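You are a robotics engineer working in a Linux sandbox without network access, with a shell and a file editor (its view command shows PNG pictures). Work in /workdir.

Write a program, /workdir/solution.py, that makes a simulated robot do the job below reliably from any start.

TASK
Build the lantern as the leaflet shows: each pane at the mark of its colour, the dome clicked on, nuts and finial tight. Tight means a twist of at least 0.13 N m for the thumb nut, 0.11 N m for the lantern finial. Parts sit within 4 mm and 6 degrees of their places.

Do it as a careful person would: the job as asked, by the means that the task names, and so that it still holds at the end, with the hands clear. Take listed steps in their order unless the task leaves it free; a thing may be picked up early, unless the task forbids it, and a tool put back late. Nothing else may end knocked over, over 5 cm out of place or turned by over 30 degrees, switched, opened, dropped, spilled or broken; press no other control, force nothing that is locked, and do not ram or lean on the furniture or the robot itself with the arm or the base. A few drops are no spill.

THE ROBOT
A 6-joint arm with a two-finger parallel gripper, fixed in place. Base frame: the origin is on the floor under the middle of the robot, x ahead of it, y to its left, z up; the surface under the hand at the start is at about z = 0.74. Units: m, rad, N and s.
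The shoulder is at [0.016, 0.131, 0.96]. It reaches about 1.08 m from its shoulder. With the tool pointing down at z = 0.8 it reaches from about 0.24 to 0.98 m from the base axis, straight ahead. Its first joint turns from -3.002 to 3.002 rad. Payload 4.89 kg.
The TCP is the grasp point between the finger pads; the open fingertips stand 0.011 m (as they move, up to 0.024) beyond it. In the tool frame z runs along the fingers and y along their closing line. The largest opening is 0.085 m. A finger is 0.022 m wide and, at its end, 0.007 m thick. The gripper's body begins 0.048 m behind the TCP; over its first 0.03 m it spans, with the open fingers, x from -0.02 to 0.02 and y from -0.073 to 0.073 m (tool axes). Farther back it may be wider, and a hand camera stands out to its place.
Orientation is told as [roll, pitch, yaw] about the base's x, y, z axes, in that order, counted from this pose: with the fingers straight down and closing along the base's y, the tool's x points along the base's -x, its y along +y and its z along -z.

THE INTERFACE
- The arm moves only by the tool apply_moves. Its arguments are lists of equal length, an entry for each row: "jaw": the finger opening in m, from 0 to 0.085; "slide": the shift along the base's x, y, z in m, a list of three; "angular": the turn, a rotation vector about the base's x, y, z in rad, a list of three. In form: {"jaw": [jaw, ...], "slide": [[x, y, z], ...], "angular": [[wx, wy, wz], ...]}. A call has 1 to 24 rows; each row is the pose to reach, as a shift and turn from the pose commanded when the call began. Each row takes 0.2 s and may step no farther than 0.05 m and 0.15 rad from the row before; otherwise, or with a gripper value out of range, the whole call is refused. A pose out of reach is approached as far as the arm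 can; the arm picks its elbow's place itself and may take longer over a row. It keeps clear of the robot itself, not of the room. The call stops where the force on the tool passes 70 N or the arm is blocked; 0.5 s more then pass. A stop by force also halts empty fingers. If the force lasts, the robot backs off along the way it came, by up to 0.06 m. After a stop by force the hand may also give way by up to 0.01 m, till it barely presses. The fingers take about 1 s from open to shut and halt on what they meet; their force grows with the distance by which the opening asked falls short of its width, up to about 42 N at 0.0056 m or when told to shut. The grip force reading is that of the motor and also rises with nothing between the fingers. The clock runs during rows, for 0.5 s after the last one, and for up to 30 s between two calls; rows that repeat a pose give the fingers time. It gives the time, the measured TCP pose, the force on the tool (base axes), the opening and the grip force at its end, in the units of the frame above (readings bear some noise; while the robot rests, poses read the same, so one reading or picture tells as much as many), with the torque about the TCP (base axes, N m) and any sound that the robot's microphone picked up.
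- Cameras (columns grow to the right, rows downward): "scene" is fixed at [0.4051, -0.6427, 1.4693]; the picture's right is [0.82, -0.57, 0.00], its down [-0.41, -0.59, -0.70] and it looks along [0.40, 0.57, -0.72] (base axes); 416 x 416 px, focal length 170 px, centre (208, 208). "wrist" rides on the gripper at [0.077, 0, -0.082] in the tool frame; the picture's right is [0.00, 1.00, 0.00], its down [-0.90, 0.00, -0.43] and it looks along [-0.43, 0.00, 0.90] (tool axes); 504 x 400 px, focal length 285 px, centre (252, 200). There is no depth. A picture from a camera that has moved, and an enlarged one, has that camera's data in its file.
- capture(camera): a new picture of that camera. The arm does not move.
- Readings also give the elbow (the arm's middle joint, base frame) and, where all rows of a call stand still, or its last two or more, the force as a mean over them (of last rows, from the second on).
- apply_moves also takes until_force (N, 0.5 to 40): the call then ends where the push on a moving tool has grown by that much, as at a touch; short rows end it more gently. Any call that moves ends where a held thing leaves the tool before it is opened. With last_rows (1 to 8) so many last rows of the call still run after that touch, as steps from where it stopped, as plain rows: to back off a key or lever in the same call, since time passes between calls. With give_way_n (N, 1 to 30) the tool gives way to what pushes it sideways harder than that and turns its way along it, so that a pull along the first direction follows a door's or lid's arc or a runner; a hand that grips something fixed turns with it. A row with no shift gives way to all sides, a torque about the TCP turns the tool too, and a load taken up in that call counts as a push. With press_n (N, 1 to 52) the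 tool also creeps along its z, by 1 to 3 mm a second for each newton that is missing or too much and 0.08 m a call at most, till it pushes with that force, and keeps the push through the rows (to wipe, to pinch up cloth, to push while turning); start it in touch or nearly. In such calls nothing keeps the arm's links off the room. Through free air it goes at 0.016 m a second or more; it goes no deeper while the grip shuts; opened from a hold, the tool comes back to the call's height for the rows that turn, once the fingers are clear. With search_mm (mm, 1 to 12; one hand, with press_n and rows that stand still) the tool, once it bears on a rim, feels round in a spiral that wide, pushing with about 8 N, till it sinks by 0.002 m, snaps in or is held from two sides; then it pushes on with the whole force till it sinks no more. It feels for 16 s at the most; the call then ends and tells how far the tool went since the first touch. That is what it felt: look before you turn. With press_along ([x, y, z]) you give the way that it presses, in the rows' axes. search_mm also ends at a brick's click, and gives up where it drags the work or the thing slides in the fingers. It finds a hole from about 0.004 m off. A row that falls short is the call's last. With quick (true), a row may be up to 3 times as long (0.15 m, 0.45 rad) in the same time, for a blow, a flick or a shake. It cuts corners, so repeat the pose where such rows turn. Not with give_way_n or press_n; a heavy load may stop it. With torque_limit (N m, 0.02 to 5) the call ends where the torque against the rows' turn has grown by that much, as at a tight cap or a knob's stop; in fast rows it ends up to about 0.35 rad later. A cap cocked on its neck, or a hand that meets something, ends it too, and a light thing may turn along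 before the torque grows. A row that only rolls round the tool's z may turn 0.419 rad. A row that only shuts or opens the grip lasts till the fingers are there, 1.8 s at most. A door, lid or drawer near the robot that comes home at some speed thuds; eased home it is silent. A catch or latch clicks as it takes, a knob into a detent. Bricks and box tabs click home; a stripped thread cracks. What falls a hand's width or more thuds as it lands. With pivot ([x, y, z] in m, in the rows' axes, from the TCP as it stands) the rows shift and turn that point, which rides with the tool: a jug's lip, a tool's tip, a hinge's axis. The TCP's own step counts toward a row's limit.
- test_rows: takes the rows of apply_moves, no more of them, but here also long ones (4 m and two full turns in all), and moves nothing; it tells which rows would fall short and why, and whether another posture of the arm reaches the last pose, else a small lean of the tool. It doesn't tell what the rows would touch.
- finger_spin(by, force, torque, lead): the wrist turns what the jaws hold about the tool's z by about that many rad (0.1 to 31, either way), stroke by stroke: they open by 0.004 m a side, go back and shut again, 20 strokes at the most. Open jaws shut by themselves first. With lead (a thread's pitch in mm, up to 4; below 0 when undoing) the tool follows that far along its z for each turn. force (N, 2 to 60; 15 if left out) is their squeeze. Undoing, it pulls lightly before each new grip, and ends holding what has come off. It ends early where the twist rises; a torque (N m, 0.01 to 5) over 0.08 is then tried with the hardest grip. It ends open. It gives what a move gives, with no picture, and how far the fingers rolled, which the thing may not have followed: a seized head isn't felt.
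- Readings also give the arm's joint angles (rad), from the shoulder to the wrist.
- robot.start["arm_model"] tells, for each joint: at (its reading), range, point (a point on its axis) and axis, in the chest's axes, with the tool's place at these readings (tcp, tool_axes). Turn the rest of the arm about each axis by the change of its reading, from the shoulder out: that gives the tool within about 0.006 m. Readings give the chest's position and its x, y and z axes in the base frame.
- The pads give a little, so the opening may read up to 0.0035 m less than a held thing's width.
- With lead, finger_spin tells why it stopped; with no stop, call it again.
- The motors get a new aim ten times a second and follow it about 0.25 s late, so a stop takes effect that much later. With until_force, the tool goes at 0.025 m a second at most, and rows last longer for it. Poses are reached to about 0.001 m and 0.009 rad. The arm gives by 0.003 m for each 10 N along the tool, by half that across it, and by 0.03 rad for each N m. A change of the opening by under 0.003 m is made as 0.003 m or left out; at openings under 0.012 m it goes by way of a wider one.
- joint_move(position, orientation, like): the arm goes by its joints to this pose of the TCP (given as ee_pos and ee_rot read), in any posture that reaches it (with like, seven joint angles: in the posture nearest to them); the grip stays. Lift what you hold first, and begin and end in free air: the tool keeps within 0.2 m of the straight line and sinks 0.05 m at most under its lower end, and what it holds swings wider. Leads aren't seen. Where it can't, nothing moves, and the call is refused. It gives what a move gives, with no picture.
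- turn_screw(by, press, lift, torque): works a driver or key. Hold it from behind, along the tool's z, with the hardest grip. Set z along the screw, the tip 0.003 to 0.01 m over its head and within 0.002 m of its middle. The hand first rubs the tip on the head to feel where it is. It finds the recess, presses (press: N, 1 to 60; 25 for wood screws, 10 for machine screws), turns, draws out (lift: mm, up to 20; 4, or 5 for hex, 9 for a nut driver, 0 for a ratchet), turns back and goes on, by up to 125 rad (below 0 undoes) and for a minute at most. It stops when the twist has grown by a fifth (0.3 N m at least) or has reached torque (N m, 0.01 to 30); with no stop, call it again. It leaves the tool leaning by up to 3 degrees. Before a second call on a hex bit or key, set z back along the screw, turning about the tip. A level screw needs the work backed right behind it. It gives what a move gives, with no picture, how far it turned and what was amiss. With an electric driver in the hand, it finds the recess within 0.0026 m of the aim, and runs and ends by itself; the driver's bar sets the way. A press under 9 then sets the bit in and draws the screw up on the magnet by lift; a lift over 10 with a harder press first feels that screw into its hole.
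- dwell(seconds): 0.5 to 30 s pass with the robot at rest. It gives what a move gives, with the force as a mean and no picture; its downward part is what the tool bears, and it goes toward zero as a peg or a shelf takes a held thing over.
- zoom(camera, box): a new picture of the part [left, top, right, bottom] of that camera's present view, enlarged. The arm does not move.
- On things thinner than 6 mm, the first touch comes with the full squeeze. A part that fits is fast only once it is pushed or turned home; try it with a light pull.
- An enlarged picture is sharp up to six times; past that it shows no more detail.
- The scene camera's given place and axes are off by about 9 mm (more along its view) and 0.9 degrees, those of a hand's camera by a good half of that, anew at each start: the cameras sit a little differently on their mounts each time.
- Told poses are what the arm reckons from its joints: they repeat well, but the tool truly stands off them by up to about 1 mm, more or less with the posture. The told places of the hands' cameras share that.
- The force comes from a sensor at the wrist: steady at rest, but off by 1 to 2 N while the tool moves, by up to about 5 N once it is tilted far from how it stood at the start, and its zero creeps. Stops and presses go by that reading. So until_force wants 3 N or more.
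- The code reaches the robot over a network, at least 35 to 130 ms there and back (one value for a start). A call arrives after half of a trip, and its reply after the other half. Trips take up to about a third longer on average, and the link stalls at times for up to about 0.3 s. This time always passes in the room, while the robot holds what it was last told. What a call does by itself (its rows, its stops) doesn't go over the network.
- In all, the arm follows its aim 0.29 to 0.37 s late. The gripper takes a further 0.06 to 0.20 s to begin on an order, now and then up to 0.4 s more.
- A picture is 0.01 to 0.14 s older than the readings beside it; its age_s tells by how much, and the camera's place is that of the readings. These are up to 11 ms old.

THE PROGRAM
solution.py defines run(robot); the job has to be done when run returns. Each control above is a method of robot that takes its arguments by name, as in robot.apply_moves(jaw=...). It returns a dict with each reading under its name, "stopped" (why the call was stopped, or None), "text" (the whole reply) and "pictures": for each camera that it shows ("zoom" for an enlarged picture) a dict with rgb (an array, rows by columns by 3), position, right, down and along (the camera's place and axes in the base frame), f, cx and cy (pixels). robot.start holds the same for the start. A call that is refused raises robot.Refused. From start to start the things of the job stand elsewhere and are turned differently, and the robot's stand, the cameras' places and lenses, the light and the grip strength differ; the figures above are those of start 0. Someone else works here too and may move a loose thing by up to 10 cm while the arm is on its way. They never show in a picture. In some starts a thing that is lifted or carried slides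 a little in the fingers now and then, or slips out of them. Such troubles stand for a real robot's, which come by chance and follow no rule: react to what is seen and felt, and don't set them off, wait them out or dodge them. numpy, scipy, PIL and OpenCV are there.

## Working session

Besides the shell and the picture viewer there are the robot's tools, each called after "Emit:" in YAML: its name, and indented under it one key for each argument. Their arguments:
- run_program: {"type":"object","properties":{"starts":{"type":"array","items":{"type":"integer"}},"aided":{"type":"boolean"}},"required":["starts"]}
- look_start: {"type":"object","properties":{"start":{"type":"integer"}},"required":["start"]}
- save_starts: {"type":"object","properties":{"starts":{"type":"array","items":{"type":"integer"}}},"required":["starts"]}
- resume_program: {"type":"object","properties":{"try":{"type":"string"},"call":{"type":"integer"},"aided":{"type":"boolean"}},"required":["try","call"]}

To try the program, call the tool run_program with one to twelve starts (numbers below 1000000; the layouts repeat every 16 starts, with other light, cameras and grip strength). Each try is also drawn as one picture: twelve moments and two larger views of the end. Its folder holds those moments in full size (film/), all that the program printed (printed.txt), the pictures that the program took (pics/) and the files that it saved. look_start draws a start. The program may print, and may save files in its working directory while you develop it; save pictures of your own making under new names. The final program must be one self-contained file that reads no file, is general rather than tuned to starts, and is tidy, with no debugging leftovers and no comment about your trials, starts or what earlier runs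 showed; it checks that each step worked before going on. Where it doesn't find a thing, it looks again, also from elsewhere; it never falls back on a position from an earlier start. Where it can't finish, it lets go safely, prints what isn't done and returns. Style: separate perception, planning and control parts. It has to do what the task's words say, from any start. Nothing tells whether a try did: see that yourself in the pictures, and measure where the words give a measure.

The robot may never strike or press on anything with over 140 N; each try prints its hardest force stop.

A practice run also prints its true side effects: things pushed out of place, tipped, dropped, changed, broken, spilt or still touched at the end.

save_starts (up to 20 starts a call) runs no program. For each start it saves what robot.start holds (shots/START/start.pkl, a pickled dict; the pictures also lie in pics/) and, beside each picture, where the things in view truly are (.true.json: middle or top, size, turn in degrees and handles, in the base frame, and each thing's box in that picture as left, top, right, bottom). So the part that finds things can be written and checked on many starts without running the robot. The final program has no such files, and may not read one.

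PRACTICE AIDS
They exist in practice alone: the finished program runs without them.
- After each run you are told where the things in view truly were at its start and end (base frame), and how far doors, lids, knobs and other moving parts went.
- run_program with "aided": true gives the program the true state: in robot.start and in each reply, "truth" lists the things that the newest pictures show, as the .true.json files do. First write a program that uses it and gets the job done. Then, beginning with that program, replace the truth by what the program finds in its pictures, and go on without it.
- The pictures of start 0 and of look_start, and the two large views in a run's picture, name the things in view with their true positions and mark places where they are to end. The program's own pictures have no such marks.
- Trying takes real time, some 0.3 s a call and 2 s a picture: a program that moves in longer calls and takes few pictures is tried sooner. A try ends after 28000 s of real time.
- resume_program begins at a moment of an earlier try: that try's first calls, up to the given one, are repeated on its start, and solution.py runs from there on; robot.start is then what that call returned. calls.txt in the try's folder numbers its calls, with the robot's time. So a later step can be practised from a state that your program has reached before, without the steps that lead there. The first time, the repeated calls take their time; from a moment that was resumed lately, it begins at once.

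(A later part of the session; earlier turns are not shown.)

```bash
cd /workdir && sed -n 251,500p src/e_job.py; cat src/f_steps.py
```

```text
        self.close_on(thing, grasp)
        before = hand.pose
        hand.feel(shifted(before, shift), 30.0, 3 * MM)
        scene.move(thing, shifted(thing.pose, (hand.pose - before)[:3, 3] * [1, 1, 0]))
        self.slid.append(thing)
        hand.go(shifted(hand.pose, -unit(shift) * MM))
        hand.set_jaw(grasp.opening)
        hand.go(drawn_back(hand.pose, grasp.approach), 0.02)
        self.sight(thing, None, 0.012)

    def reconsider(self, thing):
        """For a thing that no grasp reaches: a pane's rack is slid nearer, once, a pane that lies
        is tried by its other end, and any other thing gets a closer look."""
        rack = thing.seat if thing.shape is PANE else None
        shift = rack_slide(self.kinematics, self.scene, thing) if rack and rack not in self.slid else None
        if shift is not None:
            self.slide(rack, shift)
        elif thing.shape is PANE and not thing.upright:
            thing.pose = thing.pose @ PANE_END_FOR_END
        else:
            self.sight(thing, None, 0.012)

    def held_points(self):
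        return transform(self.hand.pose @ self.scene.hold, self.scene.held.shape.vertices)

    def is_holding(self):
        return self.scene.held is not None and self.hand.width > 0.5 * self.grasp.width

    def check_hold(self, lifted=True):
        """Measures how the held part sits in the fingers."""
        scene = self.scene
        if not self.is_holding():
            raise Trouble(f"the {scene.held} slipped out of the fingers")
        if scene.held.shape is not PANE:    # seen edge on, a pane tells little
            view = self.look(self.held_points())
            fit = fit_in_hand(view, scene.held.shape, scene.hold, lifted)
            if fit.share > 0.5 and fit.count > 30:
                scene.hold = inverse(view.tool) @ fit.pose

    def fetch(self, thing):
        """Takes a part in the grasp that assembles it, by way of a better place if need be."""
        for _ in range(4):
            if self.scene.held is None:
                self.pick_up(thing)
            if self.grasp.final:
                return
            self.set_down()
        raise Trouble(f"the {thing} cannot be taken from above")

    # ---------------------------------------------------------------- placing

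    def resting_place(self, thing, hold, grasp):
        """Where the part, so held, can be set down to be taken anew: (pose, seat), or None."""
        scene, obstacles = self.scene, self.obstacles(thing)
        if thing.shape is PANE and grasp.lean < SQUARE_ON:
            pockets = [(pocket_pose(rack, index), rack) for rack in scene.all(RACK)
                       for index in range(len(RACK_POCKETS))]
            for at, rack in sorted(pockets, key=lambda p: abs(self.kinematics.polar(p[0][:3, 3])[0] - 0.6)):
                if scene.is_vacant(rack, at) and self.kinematics.is_near(at[:3, 3]):
                    target = choose_placing(obstacles, spun(at, 2), hold, grasp.opening, 0.04)
                    if target is not None:
                        return target, rack
            return None
        for spot in free_spots(self.kinematics, scene, thing.position)[:3]:
            for targets in ways_to_rest(thing, grasp, spot, self.kinematics.heading(spot) + np.pi):
                target = choose_placing(obstacles, targets, hold, grasp.opening, 0.03)
                if target is not None:
                    return target, None
        return None

    def set_down(self):
        """Sets the held part down in a free pocket or on a free spot."""
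        scene, thing = self.scene, self.scene.held
        place = self.resting_place(thing, scene.hold, self.grasp)
        if place is None:
            raise Trouble(f"there is no room to set the {thing} down")
        target, rack = place
        if rack:
            target = self.insert(rack, target, RACK_HEIGHT - RACK_FLOOR, 0.012)
        else:
            self.travel(shifted(target, 0.02 * UP) @ inverse(scene.hold))
            self.check_hold()
            self.lower(target, 0.012)
        self.let_go(rack)
        rights_itself = not rack and lean_of(target) < 45 * DEG
        thing.pose = pose(np.r_[target[:2, 3], scene.height]) if rights_itself else target

    def line_up(self, seat, target, rise):
        """Brings the held part to rise above the target, which belongs to seat. Returns the
        target as it is after a last look."""
        scene = self.scene
        local = inverse(seat.pose) @ target

        def above(more=0.0):
            return shifted(seat.pose @ local, (rise + more) * UP) @ inverse(scene.hold)

        for _ in range(4):
            if self.hides_its_place():
                yaw = bearing(-above()[:3, 0])
                view = self.observe(seat.vertices, 0.3, [(yaw + turn, 0.0) for turn in TURNS], scene.things)
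            else:
                self.travel(self.kinematics.drawn_in(above(0.012), MM))
                view = self.look(surround(seat, 6 * MM))
            if self.sight(seat, view, 6 * MM):
                self.travel(above())
                self.check_hold()
                return seat.pose @ local
        raise Trouble(f"the {seat} does not stay put")

    def lower(self, target, rise, force=4.0):
        """Lowers the held part from rise above the target till it rests; returns how high it stays."""
        hand = self.hand
        tool = target @ inverse(self.scene.hold)
        hand.settle(shifted(tool, rise * UP))
        if rise < 0.012 or not hand.feel(shifted(tool, 4 * MM * UP), force + 2, 3 * MM):
            hand.feel(shifted(tool, -OVERRUN * UP), force, 0.8 * MM)
        return hand.pose[2, 3] - tool[2, 3]

    def feel_for_opening(self, target, height):
        """For a held part that bears on a rim at that height: a pane is tried further along its slot,
        any other part in a spiral. Returns how high the part stays."""
        hand, scene, hold = self.hand, self.scene, self.scene.hold
        if scene.held.shape is not PANE:
            hand.press(8, search_mm=4)
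            found = (hand.pose @ hold)[:3, 3]
            return self.lower(pose(np.r_[found[:2], target[2, 3]], target[:3, :3]), found[2] - target[2, 3])
        for aside in np.array([3.5, -3.5, 7, -7, 10.5, -10.5]) * MM:
            hand.go(shifted(hand.pose, 5 * MM * UP))
            scene.hold = hold @ pose([0, aside, 0])
            reached = self.lower(target, height + 5 * MM)
            if reached < height - 8 * MM:
                return reached
        scene.hold = hold
        return height

    def is_held_back(self, lift):
        """Lifts the held part with a light pull; returns whether it is fast."""
        return self.hand.feel(shifted(self.hand.pose, lift * UP), 7.0, 3 * MM)

    def insert(self, seat, target, depth, slack):
        """Lowers the held part into or onto seat, which it meets depth above the target. It is in
        if it comes to rest less than slack above the target. Returns the target as last seen."""
        for attempt in range(3):
            target = self.line_up(seat, target, depth + 0.012)
            height = self.lower(target, depth + 5 * MM)
            if attempt == 1 and height > max(slack, depth - 4 * MM):
                height = self.feel_for_opening(target, height)
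            if MM - OVERRUN < height < slack:
                return target
            if self.is_held_back(depth + 0.012 - height) and seat.shape is STUD:    # the thread has taken it
                return target
            if height < 0 or attempt:
                local = inverse(seat.pose) @ target
                self.sight(seat.root, None, 0.012)
                target = seat.pose @ local
        raise Trouble(f"the {self.scene.held} does not go in")

    def release_opening(self):
        return min(self.hand.width + 0.014, self.grasp.opening)

    def let_go(self, seat):
        hand, scene = self.hand, self.scene
        thing = scene.held
        thing.pose, thing.seat, scene.held = hand.pose @ scene.hold, seat, None
        hand.set_jaw(self.release_opening())
        top = (thing.vertices @ -hand.pose[:3, 2]).max() + hand.pose[:3, 3] @ hand.pose[:3, 2]
        hand.go(drawn_back(hand.pose, top + fingertip_depth(hand.jaw) + 0.015), 0.02)

    def place(self, seat, targets, depth, slack=2 * MM):
        """Puts the held part at the best of these equivalent poses."""
        target = choose_placing(self.obstacles(), targets, self.scene.hold, self.release_opening(), depth + 0.012)
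        if target is None:
            raise Trouble(f"the place of the {self.scene.held} is out of reach")
        self.insert(seat, target, depth, slack)

    def tighten(self, torque):
        """Screws the held part down on its stud."""
        hand = self.hand
        for _ in range(7):
            if hand.spin(torque):
                return
        raise Trouble(f"the {self.scene.held} does not come tight")

    def confirm(self, thing, place):
        """Looks whether a part that was let go is at its place."""
        scene = self.scene
        thing.pose = place
        if thing.shape is not PANE and scene.shows(thing, self.look(surround(thing, 8 * MM))):
            return
        if not any(scene.shows(thing, view) for view in self.side_views(thing)):
            thing.seat = None
            self.search(thing)
            raise Trouble(f"the {thing} is not at its place")

    # ---------------------------------------------------------------- mishaps

    def find_dropped(self):
        """Finds the part that slipped out: where it was taken from, or else below the hand."""
        scene = self.scene
        thing, left_at = scene.held, self.hand.pose @ scene.hold
        scene.held = None
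        self.rise()
        if np.linalg.norm((left_at[:3, 3] - thing.position)[:2]) < 0.03:
            thing.seat = self.taken_from
            if any(scene.shows(thing, view) for view in self.side_views(thing)):
                return
        thing.pose, thing.seat = left_at, None
        self.search(thing)

    def recover(self):
        """Brings the hand back into free air after a mishap. A part that is still held is set down,
        to be taken afresh."""
        if self.scene.held is None:
            if self.hand.jaw == 0 and self.hand.width > 2 * MM:
                self.hand.set_jaw(min(self.hand.width + 0.01, 0.085))
        elif not self.is_holding():
            self.find_dropped()
        elif self.resting_place(self.scene.held, self.scene.hold, self.grasp):
            self.rise()
            self.set_down()
        self.rise()

    def retire(self):
        """Sets down what is still held and lifts the hand clear, as far as that can be done."""
        def put_away():
            self.rise()
            if self.is_holding():
                self.set_down()

        for action in (put_away, partial(self.rise, 0.42)):
            try:
                action()
            except (Trouble, self.robot.Refused) as error:
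                print(f"While clearing away: {error}.")


# ======================================================================
# The job
# ======================================================================

NUT_TORQUE, FINIAL_TORQUE = 0.2, 0.17
PANE_ORDER = ((3, 2, 1, 0), (7, 6, 5, 4))      # the sides of the leaflet's two steps
THREAD_ENTRY = 4.3 * MM     # how far a nut slips over the tip of its stud before it is turned


def next_part(worker, shape, colour=None):
    """The part of this kind that is in the hand, or else the nearest loose one."""
    scene = worker.scene
    for looked in (False, True):
        loose = [t for t in scene.all(shape) if t.colour == colour and t.root is not scene.cage]
        if loose:
            return min(loose, key=lambda t: (t is not scene.held, worker.kinematics.polar(t.position)[0]))
        if not looked:
            worker.rise()
            worker.take_stock(worker.survey())
    raise Trouble(f"no {shape.name} is to be seen")


def on_axis(seat, height):
    return seat.pose @ pose(height * UP)


def bring_cage_near(worker):
    for _ in range(3):
        shift = cage_slide(worker.kinematics, worker.scene)
        if shift is None:
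            return
        worker.slide(worker.scene.cage, shift)
    raise Trouble("the cage does not slide into reach")


def fit_holder(worker):
    cage, holder = worker.scene.cage, next_part(worker, HOLDER)
    worker.fetch(holder)
    worker.place(cage, spun(on_axis(cage, FLOOR_HEIGHT)), SOCKET_DEPTH)
    worker.let_go(cage)
    worker.confirm(holder, on_axis(cage, FLOOR_HEIGHT))


def fit_candle(worker):
    cage, candle = worker.scene.cage, next_part(worker, CANDLE)
    worker.fetch(candle)
    worker.place(cage, spun(on_axis(cage, FLOOR_HEIGHT + CUP_FLOOR)), HOLDER.height - CUP_FLOOR)
    worker.let_go(cage)
    worker.confirm(candle, on_axis(cage, FLOOR_HEIGHT + CUP_FLOOR))


def fit_pane(worker, sides):
    """Fits a pane on the first of these sides that lacks one. Panes that are out of easy reach go
    last, the nearest first: they are taken anew from a pocket that another one has left."""
    def rank(side):
        point = panes[side].position
        return panes[side] is not scene.held, 0 if kinematics.is_near(point) else kinematics.polar(point)[0]

    scene, cage, kinematics = worker.scene, worker.scene.cage, worker.kinematics
    panes = {side: next_part(worker, PANE, SIDE_COLOURS[side]) for side in sides
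             if scene.is_vacant(cage, slot_pose(cage, side))}
    side = min(panes, key=rank)
    worker.fetch(panes[side])
    worker.place(cage, spun(slot_pose(cage, side), 2), POST_HEIGHT - FLOOR_HEIGHT, 0.012)
    worker.let_go(cage)
    worker.confirm(panes[side], slot_pose(cage, side))


def fit_crown_on(worker):
    cage, crown = worker.scene.cage, next_part(worker, CROWN)
    worker.fetch(crown)
    worker.place(cage, spun(on_axis(cage, POST_HEIGHT), 4), STUD_HEIGHT - POST_HEIGHT)
    worker.let_go(cage)
    worker.confirm(crown, on_axis(cage, POST_HEIGHT))


def screw_on(worker, shape, stud, seat_height, torque):
    part = next_part(worker, shape)
    worker.fetch(part)
    worker.place(stud, spun(on_axis(stud, STUD.height - THREAD_ENTRY)), THREAD_ENTRY + MM, 2.7 * MM)
    worker.tighten(torque)
    worker.let_go(stud)
    worker.confirm(part, on_axis(stud, seat_height))


def fit_nut(worker, index):
    scene = worker.scene
    stud = [thing for thing in scene.on(scene.cage) if thing.shape is STUD][index]
    screw_on(worker, NUT, stud, STUD.height - (STUD_HEIGHT - POST_HEIGHT - CROWN_PLATE), NUT_TORQUE)


def fit_dome(worker):
    scene = worker.scene
    crown, dome = scene.all(CROWN)[0], next_part(worker, DOME)
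    worker.fetch(dome)
    worker.place(crown, spun(on_axis(crown, CROWN_PLATE)), CROWN.height - CROWN_PLATE, 6 * MM)
    if "snap" not in worker.hand.press(35) and not worker.is_held_back(0.02):
        raise Trouble("the dome does not click on")
    worker.let_go(crown)
    worker.confirm(dome, on_axis(crown, CROWN_PLATE))
    scene.things.append(Thing(STUD, on_axis(dome, DOME.height - STUD.height), seat=dome))


def fit_bead(worker):
    scene = worker.scene
    rod, bead = scene.on(scene.all(DOME)[0])[0], next_part(worker, BEAD)
    worker.fetch(bead)
    worker.place(rod, spun(rod.pose), STUD.height)
    worker.let_go(rod)
    worker.confirm(bead, rod.pose)


def fit_finial(worker):
    scene = worker.scene
    screw_on(worker, FINIAL, scene.on(scene.all(DOME)[0])[0], BEAD.height, FINIAL_TORQUE)


STEPS = ([("cage", bring_cage_near), ("candle holder", fit_holder), ("candle", fit_candle)]
         + [(f"pane {k + 1}", partial(fit_pane, sides=PANE_ORDER[k // 4])) for k in range(len(SIDE_COLOURS))]
         + [("crown", fit_crown_on)]
         + [(f"thumb nut {index + 1}", partial(fit_nut, index=index)) for index in range(len(STUDS))]
         + [("dome", fit_dome), ("bead", fit_bead), ("finial", fit_finial)])


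def persist(worker, step, tries=5):
    """Does a step; after a mishap it clears up and tries again."""
    for attempt in range(1, tries + 1):
        try:
            if attempt > 1:
                worker.recover()
            return step(worker)
        except (Trouble, worker.robot.Refused):
            if attempt == tries:
                raise


def build(worker, steps):
    """Does the steps, taking each off the list once it is done."""
    while steps:
        persist(worker, steps[0][1])
        steps.pop(0)
    worker.rise(0.42)


def run(robot):
    worker, steps = Worker(robot), list(STEPS)
    try:
        persist(worker, Worker.get_bearings, 3)
        build(worker, steps)
    except Exception as error:
        print(f"Stopped: {error}. Not done: {', '.join(name for name, _ in steps) or 'lifting the hand clear'}.")
        worker.retire()
```

```bash
cd /workdir && ls; ls runs 2>/dev/null | tail; cat dev/trace.py dev/x1.py dev/nospin.py dev/tr.sh dev/replay.py dev/t_ov.py dev/ed.py
```

```text
build.sh
dev
pics
runs
shots
solution.py
src
start0
030_start46
030_start47
031_start39
032_start54
032_start55
032_start60
032_start62
032_start63
033_start55
034_start62
_LOG = open('trace.txt', 'w')
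def _p(*a): print(f'[{_N[0]}]', *a, file=_LOG, flush=True)
def _mm(v): return np.round(np.asarray(v) * 1000, 1)
def _d(a, b): return f'{_mm(b[:3,3]-a[:3,3])} r{np.round(np.degrees(rotation_vector(b[:3,:3]@a[:3,:3].T)),1)}'
def _save(w, label):
    import gzip
    _pk.dump(_state(w), gzip.open(f'state_{_N[0]}.pkl', 'wb', 1)); _p(f'--- t={w.hand.reply["time_s"]:.0f} {label}')
_wrap(None, 'persist', before=lambda w, step, *a: _save(w, str([(k, n) for k, (n, f) in enumerate(STEPS) if f is step])))
_wrap(Worker, 'get_bearings', after=lambda r, w: _p('KIT', len(w.scene.things) - 5, 'of 20'))
_wrap(None, 'fit_thing', after=lambda r, views, t, *a: _p('  refit', t, _d(t.pose, r.pose), f'{r.share:.2f} {r.count}'))
_wrap(None, 'fit_in_hand', after=lambda r, v, s, hold, *a: _p('  hold', s.name, _d(hold, inverse(v.tool) @ r.pose), f'{r.share:.2f} {r.count} w{v.opening*1000:.1f}'))
_wrap(None, 'choose_grasp', after=lambda r, o, t, *a: r and _p('  grasp', t, t.position.round(3), f'lean {r.lean/DEG:.0f} w {r.width*1000:.0f}'))
_wrap(Worker, 'lower', after=lambda r, w, *a, **k: _p('  lower', _mm(r), w.hand.force))
def _stop(r, h, *a, **k):
    if r and 'changed by as much' not in r: _p('    stop:', r[:90], h.force)
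    if h.heard: _p('    heard', h.heard)
_wrap(Hand, 'call', after=_stop)
_init = Trouble.__init__
def _ti(s, *a): _p('TROUBLE', *a); _init(s, *a)
Trouble.__init__ = _ti
_FIT = open('fits.pkl', 'wb')
def _fit(name, r, view): _pk.dump((_N[0], name, r.pose, dict(view.camera.__dict__)), _FIT); _FIT.flush()
_wrap(None, 'fit_thing', after=lambda r, views, t, *a: _fit(t.shape.name, r, views[0]))
_wrap(None, 'fit_in_hand', after=lambda r, v, s, *a: _fit(s.name, r, v))
def _truth_hold(r, w, **k):
    th = w.scene.held; key = {'candle': 'short candle'}.get(th.shape.name, th.shape.name)
    mid = transform(w.hand.pose @ w.scene.hold, th.shape.height / 2 * UP)
    c = [t for t in _T.get('now', []) if t['name'].endswith(key)]
    if c:
        t = min(c, key=lambda t: np.linalg.norm(t['centre'] - mid))
        _p('     true-held', _mm(w.hand.pose[:3, :3].T @ (t['centre'] - mid)), 'tilt', t['tilt'], 'yaw', round(wrap(t['yaw'] * DEG - bearing((w.hand.pose @ w.scene.hold)[:3, 0]), np.pi / 2) / DEG, 1))
_wrap(Worker, 'check_hold', after=_truth_hold)

_wrap(Scene, 'shows', after=lambda r, s, t, v: _p('  shows', t, r))
_wrap(Hand, 'spin', after=lambda r, h, *a: _p('  spin', r, h.reply['fingers rolled'], h.reply['stopped'], _mm(h.pose[:3, 3]), h.reply['ft_torque']))
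_wrap(Hand, 'press', after=lambda r, h, *a, **k: _p('  press', a, k, repr(r), _mm(h.pose[:3, 3]), h.force))

def _truth_all(r, w, *a):
    for t in w.scene.things:
        if t.shape is STUD: continue
        key = {'candle': 'short candle', 'rack': 'pane holder'}.get(t.shape.name, t.shape.name)
        c = [q for q in _T.get('all', {}).values() if q['name'].endswith(key)]
        if c and min(np.linalg.norm((q['centre'] - t.middle)[:2]) for q in c) > 0.006: _p('  WRONG', t, t.middle.round(3))
_wrap(Worker, 'get_bearings', after=_truth_all)
_wrap(Worker, 'search', before=lambda w, t: _p('  SEARCH', t), after=lambda r, w, t: _p('  found', t, t.position.round(3), 'upright', t.upright))
_wrap(None, 'choose_pinch', after=lambda r, k, s, t, shift: _p('  DRAG', t, _mm(shift), r and r.lean / DEG))
_wrap(Worker, 'close_on', after=lambda r, w, t, g: t.shape in (CAGE, RACK) and _p('  post width', w.hand.width))
_wrap(None, 'find_pane', after=lambda r, *a: _p('  find_pane', r is not None and (Thing(PANE, r).middle.round(4), r[2, :3].round(3)), [(t['centre'], t['tilt'], t['yaw']) for t in _T.get('now', []) if t['name'].endswith('pane') and t['centre'][2] < 0.795]))
def _drop_step(shape, colour, k, h, v):
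    done = [False]
    def step(worker):
        part = next_part(worker, shape, colour); worker.fetch(part)
        if not done[0]:
            done[0] = True
            hand = worker.hand
            where = k(part) if callable(k) else np.array(k)
            worker.travel(shifted(hand.pose, where * [1, 1, 0] + (worker.scene.height + h) * UP - (hand.pose @ worker.scene.hold)[:3, 3]))
            hand.jaw = hand.width + 0.02
            try: hand.call([shifted(hand.pose, np.array(v) * j) for j in range(1, 5)])
            except Trouble: pass
            hand.jaw = 0.0; hand.call([hand.pose] * 2); _p('DROPPED', hand.heard)
            raise Trouble('forced drop')
        worker.set_down()
    return step
def run(robot):
    worker = _resumed(robot, RUN, CALL)
    for shape, colour, k, h, v in DROPS:
        try: persist(worker, _drop_step(shape, colour, k, h, v), 3)
        except Trouble: _p('FAILED', shape.name); worker.retire()
    _save(worker, 'end')
RUN, CALL = '032_start62', 55
DROPS = ((PANE, 'blue', (0.22, 0.42, 0), 0.10, (0.02, 0.0, 0.005)), (PANE, 'red', (0.55, 0.0, 0), 0.12, (-0.02, -0.01, 0.01)),
         (PANE, 'yellow', (0.42, 0.62, 0), 0.12, (-0.01, 0.02, 0.01)), (PANE, 'green', (0.26, 0.69, 0), 0.13, (0.0, 0.01, 0.0)),
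         (PANE, 'red', (0.28, 0.52, 0), 0.14, (0.01, -0.01, 0.0)), (PANE, 'blue', (0.1, 0.5, 0), 0.02, (0.0, 0.0, 0.0)))

def screw_on(worker, shape, stud, seat_height, torque):
    part = next_part(worker, shape)
    worker.fetch(part)
    worker.place(stud, spun(on_axis(stud, STUD.height - THREAD_ENTRY)), THREAD_ENTRY + MM, 2.7 * MM)
    worker.let_go(stud)
#!/bin/bash
# short trace of the last batch: tr.sh [pattern] [run prefix]
cd /workdir/runs; P=${2:-$(ls | tail -1 | cut -d_ -f1)}
for d in ${P}*; do echo "== $d: $(grep -- '---' $d/trace.txt | tail -1)"; grep -E "${1:-TROUBLE|END|Error|stop:|False|heard  [^s]|WRONG|SEARCH|found|DRAG|KIT [01]|lean [1-9].*w [^2]}" $d/trace.txt | cut -c1-170 | grep -v 'spin False' | head -${3:-25}; done
import pickle,sys,time,glob,os
exec(''.join(open('/workdir/src/'+f).read() for f in os.environ.get('SRC','a_common.py a_models.py b_view.py b_find.py c_kin.py c_plan.py d_hand.py').split()))
np.set_printoptions(precision=4,suppress=True,linewidth=170)
def readlog(run):
    out=[];f=open(f'/workdir/runs/{run}/log.pkl','rb')
    while True:
        try: out.append(pickle.load(f))
        except Exception: return out
def getviews(log,cam):
    V=[];w=0.085
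    for n,name,kw,r in log:
        if name=='note': continue
        w=r.get('width',w)
        if name in('capture','zoom') and kw['camera']=='wrist':
            v=View(r['pictures']['zoom' if name=='zoom' else 'wrist'],cam,w);v.n=n;v.name=name;V.append(v)
    return V
def truths(log):
    T={}
    for n,name,kw,r in log:
        if name=='note': continue
        for t in r.get('truth') or []: T[(t['name'],tuple(t['centre']))]=t
    return list(T.values())
def draw(view,edges,sc=1,reach=3,gamma=1.3):
    im=(255*(view.rgb/255.)**(1/gamma)).astype(np.uint8);im=cv2.resize(im,None,fx=sc,fy=sc,interpolation=cv2.INTER_CUBIC)
    for e in edges:
        if e.view is not view or not len(e.points): continue
        px,ok=e.measure(reach);ex=view.project(e.points)
        for p,o,x in zip(px,ok,ex):
            cv2.circle(im,tuple((x*sc-.5).round().astype(int).tolist()),1,(255,255,255) if o else (255,0,255),-1)
            if o and np.linalg.norm(p-x)>1.2: cv2.circle(im,tuple((p*sc-.5).round().astype(int).tolist()),1,(255,0,0),-1)
    return im
def show(ims,cols,name='v'):
    H=max(i.shape[0] for i in ims);W=max(i.shape[1] for i in ims)
    ims=[np.pad(i,((0,H-i.shape[0]),(0,W-i.shape[1]),(0,0))) for i in ims]
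    while len(ims)%cols: ims.append(ims[0]*0)
    cv2.imwrite(f'/workdir/dev/{name}.png',np.vstack([np.hstack(ims[i:i+cols]) for i in range(0,len(ims),cols)])[:,:,::-1])
import gzip
SH={s.name:s for s in (STUD,CAGE,CROWN,RACK,PANE,HOLDER,CANDLE,NUT,BEAD,FINIAL,DOME)}
def state(run,n=None):
    fs=sorted(glob.glob(f'/workdir/runs/{run}/state_*.pkl'),key=lambda f:int(f.split('_')[-1][:-4]))
    if n is not None: fs=[f for f in fs if int(f.split('_')[-1][:-4])<=n][-1:]
    d=pickle.load(gzip.open(fs[0]));cam=Camera();cam.__dict__.update(d['camera']);sc=Scene(d['height'])
    sc.things=[Thing(SH[n],p,c) for n,p,c,_ in d['things']]
    for t,e in zip(sc.things,d['things']): t.seat=None if e[3] is None else sc.things[e[3]]
    sc.held=None if d['held'] is None else sc.things[d['held']];sc.hold=d['hold']
    sc.floor=FloorMap([],sc.height);sc.floor.__dict__.update(d['floor'])
    return cam,sc
def floorim(floor,things):
    im=np.zeros(floor.bare.shape+(3,),np.uint8);im[floor.bare]=(40,70,130);im[floor.covered]=(200,160,40);im[(floor.shown>0)&~floor.bare&~floor.covered]=80
    for s in [s for f in things for s in f.solids]+[floor.leaflet]:
        if len(s): cv2.polylines(im,[cv2.convexHull(floor.cells(s)[:,::-1].astype(np.int32))],True,(255,0,0))
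    c=np.clip(floor.cells(floor.walls),0,len(im)-1);im[c[:,0],c[:,1]]=255
    return im[400:890,250:830][::-1,::-1].copy()
# overlay: t_ov.py run n,n,n [scale] [cols]  -> draws logged model outlines
from replay import *
run=sys.argv[1];ns=eval(sys.argv[2]);sc=float(sys.argv[3]) if len(sys.argv)>3 else 1;cols=int(sys.argv[4]) if len(sys.argv)>4 else 3
log=readlog(run);f=open(f'/workdir/runs/{run}/fits.pkl','rb');F={}
while True:
    try: n,name,P,camd=pickle.load(f);F.setdefault(n,[]).append((name,P,camd))
    except Exception: break
cam=Camera();cam.__dict__.update(list(F.values())[-1][0][2]);V={v.n:v for v in getviews(log,cam)};ims=[]
for n in ns:
    v=V[n];E=[]
    for name,P,_ in F.get(n,[])[-1:]:
        c=v.clear(finger_margin=1.0*MM)
        E+=mark_edges(v,P,c) if name=='cage' else [outline_edges(v,SH[name],P,None).within(c),crease_edges(v,SH[name],P).within(c)]
    im=draw(v,E,sc);cv2.putText(im,str(n),(3,12),0,.45,(255,255,255),1);ims.append(im)
show(ims,cols)
def sub(f,a,b,c=1):
    p='/workdir/src/'+f; s=open(p).read(); assert a in s,(f,a); open(p,'w').write(s.replace(a,b,c))
def cut(f,a,b,new=''):
    p='/workdir/src/'+f; s=open(p).read(); i=s.index(a); j=s.index(b,i) if b else len(s); open(p,'w').write(s[:i]+new+s[j:])
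```

```bash
cd /workdir && cat runs/034_start62/trace.txt | cut -c1-190 | head -170; cat dev/rec.py
```

```text
[55] --- t=98 []
[55]   grasp blue pane [0.198 0.645 0.746] lean 0 w 4
[58]   refit rack [-0.4 -1.6  0. ] r[ 0.   0.  -0.1] 1.00 89
[64]      true-held [-1.2 -0.5 -2. ] tilt 0 yaw -0.2
[67]     heard  thud
[68] DROPPED 
[68] TROUBLE forced drop
[69]   SEARCH blue pane
[83]   find_pane (array([0.2318, 0.4352, 0.7396]), array([ 1.,  0., -0.])) [([0.232, 0.436, 0.742], 90, 111.0)]
[83]   found blue pane [0.186 0.416 0.74 ] upright False
[83]   grasp blue pane [0.186 0.416 0.74 ] lean 90 w 52
[86]   refit blue pane [0.  0.8 0. ] r[-0. -0. -0.] 1.00 236
[92]      true-held [ 0.3  0.  -1.9] tilt 90 yaw 11.3
[94]      true-held [ 1.4  1.5 -1.2] tilt 90 yaw 27.3
[98]   lower 0.7 [0.3 0.4 0.9]
[100]   grasp blue pane [0.176 0.434 0.74 ] lean 65 w 52
[102]   refit blue pane [0.3 2.  0. ] r[ 0.  -0.  -0.2] 1.00 231
[107]      true-held [ 0.4  1.3 -2. ] tilt 90 yaw -25.6
[110]   refit rack [0. 0. 0.] r[ 0.  0. -2.] 0.00 0
[112]   refit rack [ 1.8 -2.3  0. ] r[0. 0. 0.] 1.00 86
[113]      true-held [-3.  -0.9 -1.1] tilt 1 yaw -0.0
[116]   lower 20.3 [0.4 3.1 3.6]
[119]   refit rack [0. 0. 0.] r[ 0.  0. -2.] 0.00 0
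[121]   refit rack [-4.1  3.9  0. ] r[0. 0. 0.] 1.00 84
[123]      true-held [-3.1  0.3 -0.5] tilt 1 yaw 0.4
[127]   lower -0.8 [0.2 2.9 3.3]
[129]   grasp blue pane [0.195 0.645 0.746] lean 0 w 4
[132]   refit rack [ 2.7 -1.8  0. ] r[ 0.   0.  -0.1] 1.00 93
[138]      true-held [-3.1 -0.2 -3.3] tilt 0 yaw 0.2
[141]   refit rack [-1.6  1.4  0. ] r[0. 0. 0.] 1.00 109
[142]      true-held [-2.6 -0.7 -2.7] tilt 0 yaw 0.2
[145]   lower 19.9 [0.5 0.6 0.2]
[148]   refit rack [-6.1  5.8  0. ] r[0. 0. 0.] 0.90 103
[150]   refit rack [ 2.9 -3.1  0. ] r[ 0.  0. -0.] 1.00 113
[151]      true-held [-3.8 -0.7 -2.5] tilt 1 yaw 0.2
[153]   lower 20.6 [0.2 0.1 0.2]
[157]   lower 20.3 [0.5 0.4 0.2]
[160]   lower 20.2 [ 0.4  0.3 -0.1]
[163]   lower 20.4 [0.4 0.3 0.4]
[168]   lower -0.4 [0.5 0.1 0.4]
[170] --- t=295 []
[170]   grasp red pane [0.139 0.696 0.746] lean 0 w 4
[173]   refit rack [-3.  3.  0.] r[0. 0. 0.] 0.98 111
[178]      true-held [ 8.8 -0.4 -2.6] tilt 0 yaw 0.1
[182]     heard  thud
[183] DROPPED 
[183] TROUBLE forced drop
[183]   SEARCH red pane
[183] TROUBLE there is no clear way
[183]   grasp red pane [ 0.47  -0.04   0.898] lean 0 w 4
[187]   refit red pane [ -8. -10.   0.] r[0. 0. 0.] 0.00 0
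[189]   refit red pane [-8.3 -8.5  0. ] r[-0.   0.   1.3] 0.20 42
[191]   refit red pane [-12.  10.   0.] r[ 0.  -0.  -2.9] 0.17 29
[191]   SEARCH red pane
[206]   find_pane (array([ 0.505 , -0.0544,  0.7396]), array([-1., -0., -0.])) [([0.506, -0.054, 0.742], 90, 41.0)]
[206]   found red pane [ 0.538 -0.017  0.74 ] upright False
[206]   grasp red pane [ 0.538 -0.017  0.74 ] lean 65 w 52
[209]   refit red pane [0.6 0.5 0. ] r[ 0. -0.  0.] 0.75 177
[215]      true-held [ 1.3  0.5 -1.9] tilt 90 yaw 2.8
[219]   refit rack [0. 0. 0.] r[ 0.  0. -2.] 0.00 0
[222]   refit rack [ 5.8 -6.2  0. ] r[ 0.  0. -0.] 1.00 87
[225]   refit rack [0. 0. 0.] r[ 0.  0. -2.] 0.00 0
[228]   refit rack [-2.1  1.9  0. ] r[0. 0. 0.] 1.00 84
[230]      true-held [-3.1  0.4 -1.5] tilt 0 yaw 0.2
[233]   lower -0.6 [1.1 2.9 3. ]
[235]   grasp red pane [0.14  0.695 0.746] lean 0 w 4
[238]   refit rack [-4.5  4.5  0. ] r[0. 0. 0.] 0.98 111
[244]      true-held [ 6.3 -0.4 -2.7] tilt 0 yaw 0.3
[247]   refit rack [0. 0. 0.] r[0.  0.  0.1] 1.00 173
[248]      true-held [ 5.8 -0.6 -2.2] tilt 1 yaw 0.3
[252]   lower -0.3 [0.4 0.3 0.1]
[254] --- t=462 []
[254]   grasp yellow pane [0.243 0.603 0.746] lean 0 w 4
[257]   refit rack [ 6.1 -5.7  0. ] r[ 0.   0.  -0.1] 1.00 82
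[257]   grasp yellow pane [0.249 0.597 0.746] lean 0 w 4
[259]   refit rack [ 0.2 -0.5  0. ] r[0.  0.  0.1] 0.92 58
[265]      true-held [-0.3 -0.3 -1.9] tilt 0 yaw 0.3
[268]     heard  thud
[269] DROPPED 
[269] TROUBLE forced drop
[269]   SEARCH yellow pane
[281]   find_pane (array([0.4566, 0.6602, 0.7396]), array([-1.,  0.,  0.])) [([0.457, 0.662, 0.742], 90, -38.0)]
[281]   found yellow pane [0.426 0.621 0.74 ] upright False
[281]   grasp yellow pane [0.426 0.621 0.74 ] lean 65 w 52
[284]   refit yellow pane [-0.6 -0.3  0. ] r[-0. -0.  0.] 1.00 228
[290]      true-held [-1.3 -0.1 -2.8] tilt 90 yaw -11.3
[293]   refit rack [1.1 2.7 0. ] r[ 0.   0.  -1.7] 1.00 17
[295]   refit rack [ 1.8 -2.2  0. ] r[ 0.  0. -0.] 1.00 86
[297]      true-held [-2.8  0.4 -1.5] tilt 0 yaw -0.1
[301]   lower -0.3 [1.2 3.4 3.4]
[303]   grasp yellow pane [0.251 0.594 0.746] lean 0 w 4
[306]   refit rack [-2.6  2.9  0. ] r[ 0.  0. -0.] 0.98 53
[311]      true-held [ 3.6 -0.5 -2.4] tilt 0 yaw 0.2
[314]   refit rack [ 0.9 -0.9  0. ] r[0.  0.  0.1] 0.97 84
[315]      true-held [ 2.6 -0.8 -2.9] tilt 0 yaw -0.3
[318]   lower 20.9 [0.  0.9 0.6]
[321]   refit rack [-0.5  0.6  0. ] r[ 0.   0.  -0.1] 0.96 80
[322]      true-held [ 2.8 -1.3 -2.6] tilt 0 yaw 0.4
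[326]   lower 0.1 [0.2 0.6 0. ]
[328] --- t=590 []
[328]   grasp green pane [0.088 0.742 0.746] lean 0 w 4
[331]   refit rack [ 1.1 -0.7  0. ] r[0.  0.  0.1] 1.00 154
[337]      true-held [-0.4 -0.6 -3.4] tilt 0 yaw 0.3
[340]     heard  thud
[341] DROPPED 
[341] TROUBLE forced drop
[342]   SEARCH green pane
[355]   find_pane (array([0.2397, 0.6737, 0.7576]), array([-0.934,  0.014,  0.356])) [([0.239, 0.674, 0.758], 71, 48.0)]
[355]   found green pane [0.272 0.707 0.74 ] upright False
[355]   grasp green pane [0.272 0.707 0.74 ] lean 75 w 52
[358]   refit green pane [-1.3 -0.8  0. ] r[-0.  -0.   0.5] 0.70 103
[364]      true-held [-1.7 -0.4 -0.6] tilt 71 yaw -0.5
[368]   refit rack [0. 0. 0.] r[ 0.  0. -2.] 0.00 0
[371]   refit rack [  9.8 -10.2   0. ] r[ 0.  0. -0.] 1.00 151
[374]   refit rack [0. 0. 0.] r[ 0.  0. -2.] 0.00 0
[374] TROUBLE there is no clear way
[377]   refit rack [0. 0. 0.] r[ 0.  0. -2.] 0.00 0
[377] TROUBLE there is no clear way
[377] FAILED pane
[380]   refit rack [0. 0. 0.] r[ 0.  0. -2.] 0.00 0
[383]   refit rack [0.1 0.1 0. ] r[0. 0. 0.] 1.00 146
[385] TROUBLE the arm stopped short (None)
[386] TROUBLE the arm stopped short (None)
[386] --- t=703 []
[388]   refit rack [0. 0. 0.] r[ 0.  0. -2.] 0.00 0
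[388] TROUBLE there is no clear way
[391]   refit rack [0. 0. 0.] r[ 0.  0. -2.] 0.00 0
[391] TROUBLE there is no clear way
[394]   refit rack [0. 0. 0.] r[ 0.  0. -2.] 0.00 0
[397]   refit rack [0.1 0.1 0. ] r[ 0.  0. -0.] 1.00 147
[399] TROUBLE the arm stopped short (None)
[399] FAILED pane
[400] TROUBLE the arm stopped short (None)
[401] --- t=734 []
[403]   refit rack [0. 0. 0.] r[ 0.  0. -2.] 0.00 0
[403] TROUBLE there is no clear way
[406]   refit rack [0. 0. 0.] r[ 0.  0. -2.] 0.00 0
[406] TROUBLE there is no clear way
[409]   refit rack [0. 0. 0.] r[ 0.  0. -2.] 0.00 0
[412]   refit rack [0.1 0.1 0. ] r[ 0.  0. -0.] 1.00 146
[414] TROUBLE the arm stopped short (None)
[414] FAILED pane
[415] TROUBLE the arm stopped short (None)
[416] --- t=766 end
[416] END


import pickle as _pk, time as _tm, os as _os, traceback as _tb
np.set_printoptions(precision=4, suppress=True, linewidth=170)
_N = [0]; _T = {}
class _Rec:
    def __init__(s, robot):
        s._r = robot; s.start = robot.start; s.Refused = robot.Refused
        s._f = open('log.pkl', 'wb'); s._put('start', {}, robot.start)
    def _put(s, name, kw, r):
        _pk.dump((_N[0], name, kw, r), s._f); s._f.flush()
        if r.get('truth'): _T['now'] = r['truth']; _T.setdefault('all', {}).update({(t['name'], tuple(t['centre'])): t for t in r['truth']})
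    def __getattr__(s, name):
        fn = getattr(s._r, name)
        def call(**kw):
            r = fn(**kw); _N[0] += 1; s._put(name, kw, r); return r
        return call
_SH = {s.name: s for s in (STUD, CAGE, CROWN, RACK, PANE, HOLDER, CANDLE, NUT, BEAD, FINIAL, DOME)}
def _state(w):
    sc = w.scene; ix = lambda t: None if t is None else sc.things.index(t)
    fl = None if sc.floor is None else dict(sc.floor.__dict__)
    return dict(things=[(t.shape.name, t.pose, t.colour, ix(t.seat)) for t in sc.things], held=ix(sc.held), hold=sc.hold,
                height=sc.height, floor=fl, camera=dict(w.camera.__dict__), bias=w.hand.bias, jaw=w.hand.jaw, reply=w.hand.reply, n=_N[0], grasp=w.grasp and dict(w.grasp.__dict__))
def _restore(w, d):
    sc = w.scene; sc.things = [Thing(_SH[n], p, c) for n, p, c, _ in d['things']]
    for t, e in zip(sc.things, d['things']): t.seat = None if e[3] is None else sc.things[e[3]]
    sc.held = None if d['held'] is None else sc.things[d['held']]; sc.hold = d['hold']; sc.height = d['height']
    sc.floor = FloorMap([], sc.height); sc.floor.__dict__.update(d['floor'] or {}); w.camera.__dict__.update(d['camera'])
    for k in ('walls', 'leaflet', 'top', 'inside', 'covered'): sc.floor.__dict__.pop(k, None)
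    w.grasp = d.get('grasp') and Grasp(**d['grasp'])
    w.hand.bias = d['bias']; w.hand.jaw = d['jaw']; w.hand.read(d['reply']); _N[0] = d['n']
def _save(w, label):
    import gzip
    _pk.dump(_state(w), gzip.open(f'state_{_N[0]}.pkl', 'wb', 1)); print(f'--- [{_N[0]}] t={w.hand.reply["time_s"]:.0f} {label}')
def _resumed(robot, run, n):
    import gzip
    first = _pk.load(open(f'/workdir/runs/{run}/log.pkl', 'rb'))[3]; robot.start = first
    robot._f.seek(0); robot._f.truncate(); robot._put('start', {}, first)
    w = Worker(robot); _restore(w, _pk.load(gzip.open(f'/workdir/runs/{run}/state_{n}.pkl'))); return w
def _wrap(cls, name, before=None, after=None):
    holder = cls if cls is not None else None
    fn = getattr(cls, name) if cls is not None else globals()[name]
    def f(*a, **k):
        if before: before(*a, **k)
        r = fn(*a, **k)
        if after: after(r, *a, **k)
        return r
    setattr(cls, name, f) if cls is not None else globals().__setitem__(name, f)
```

```bash
cd /workdir/dev && python3 t_ov.py 034_start62 "[58,110,112,121,132,141,148,150,173,238,257,371]" 0.9 4
```

```text
(no output)
```

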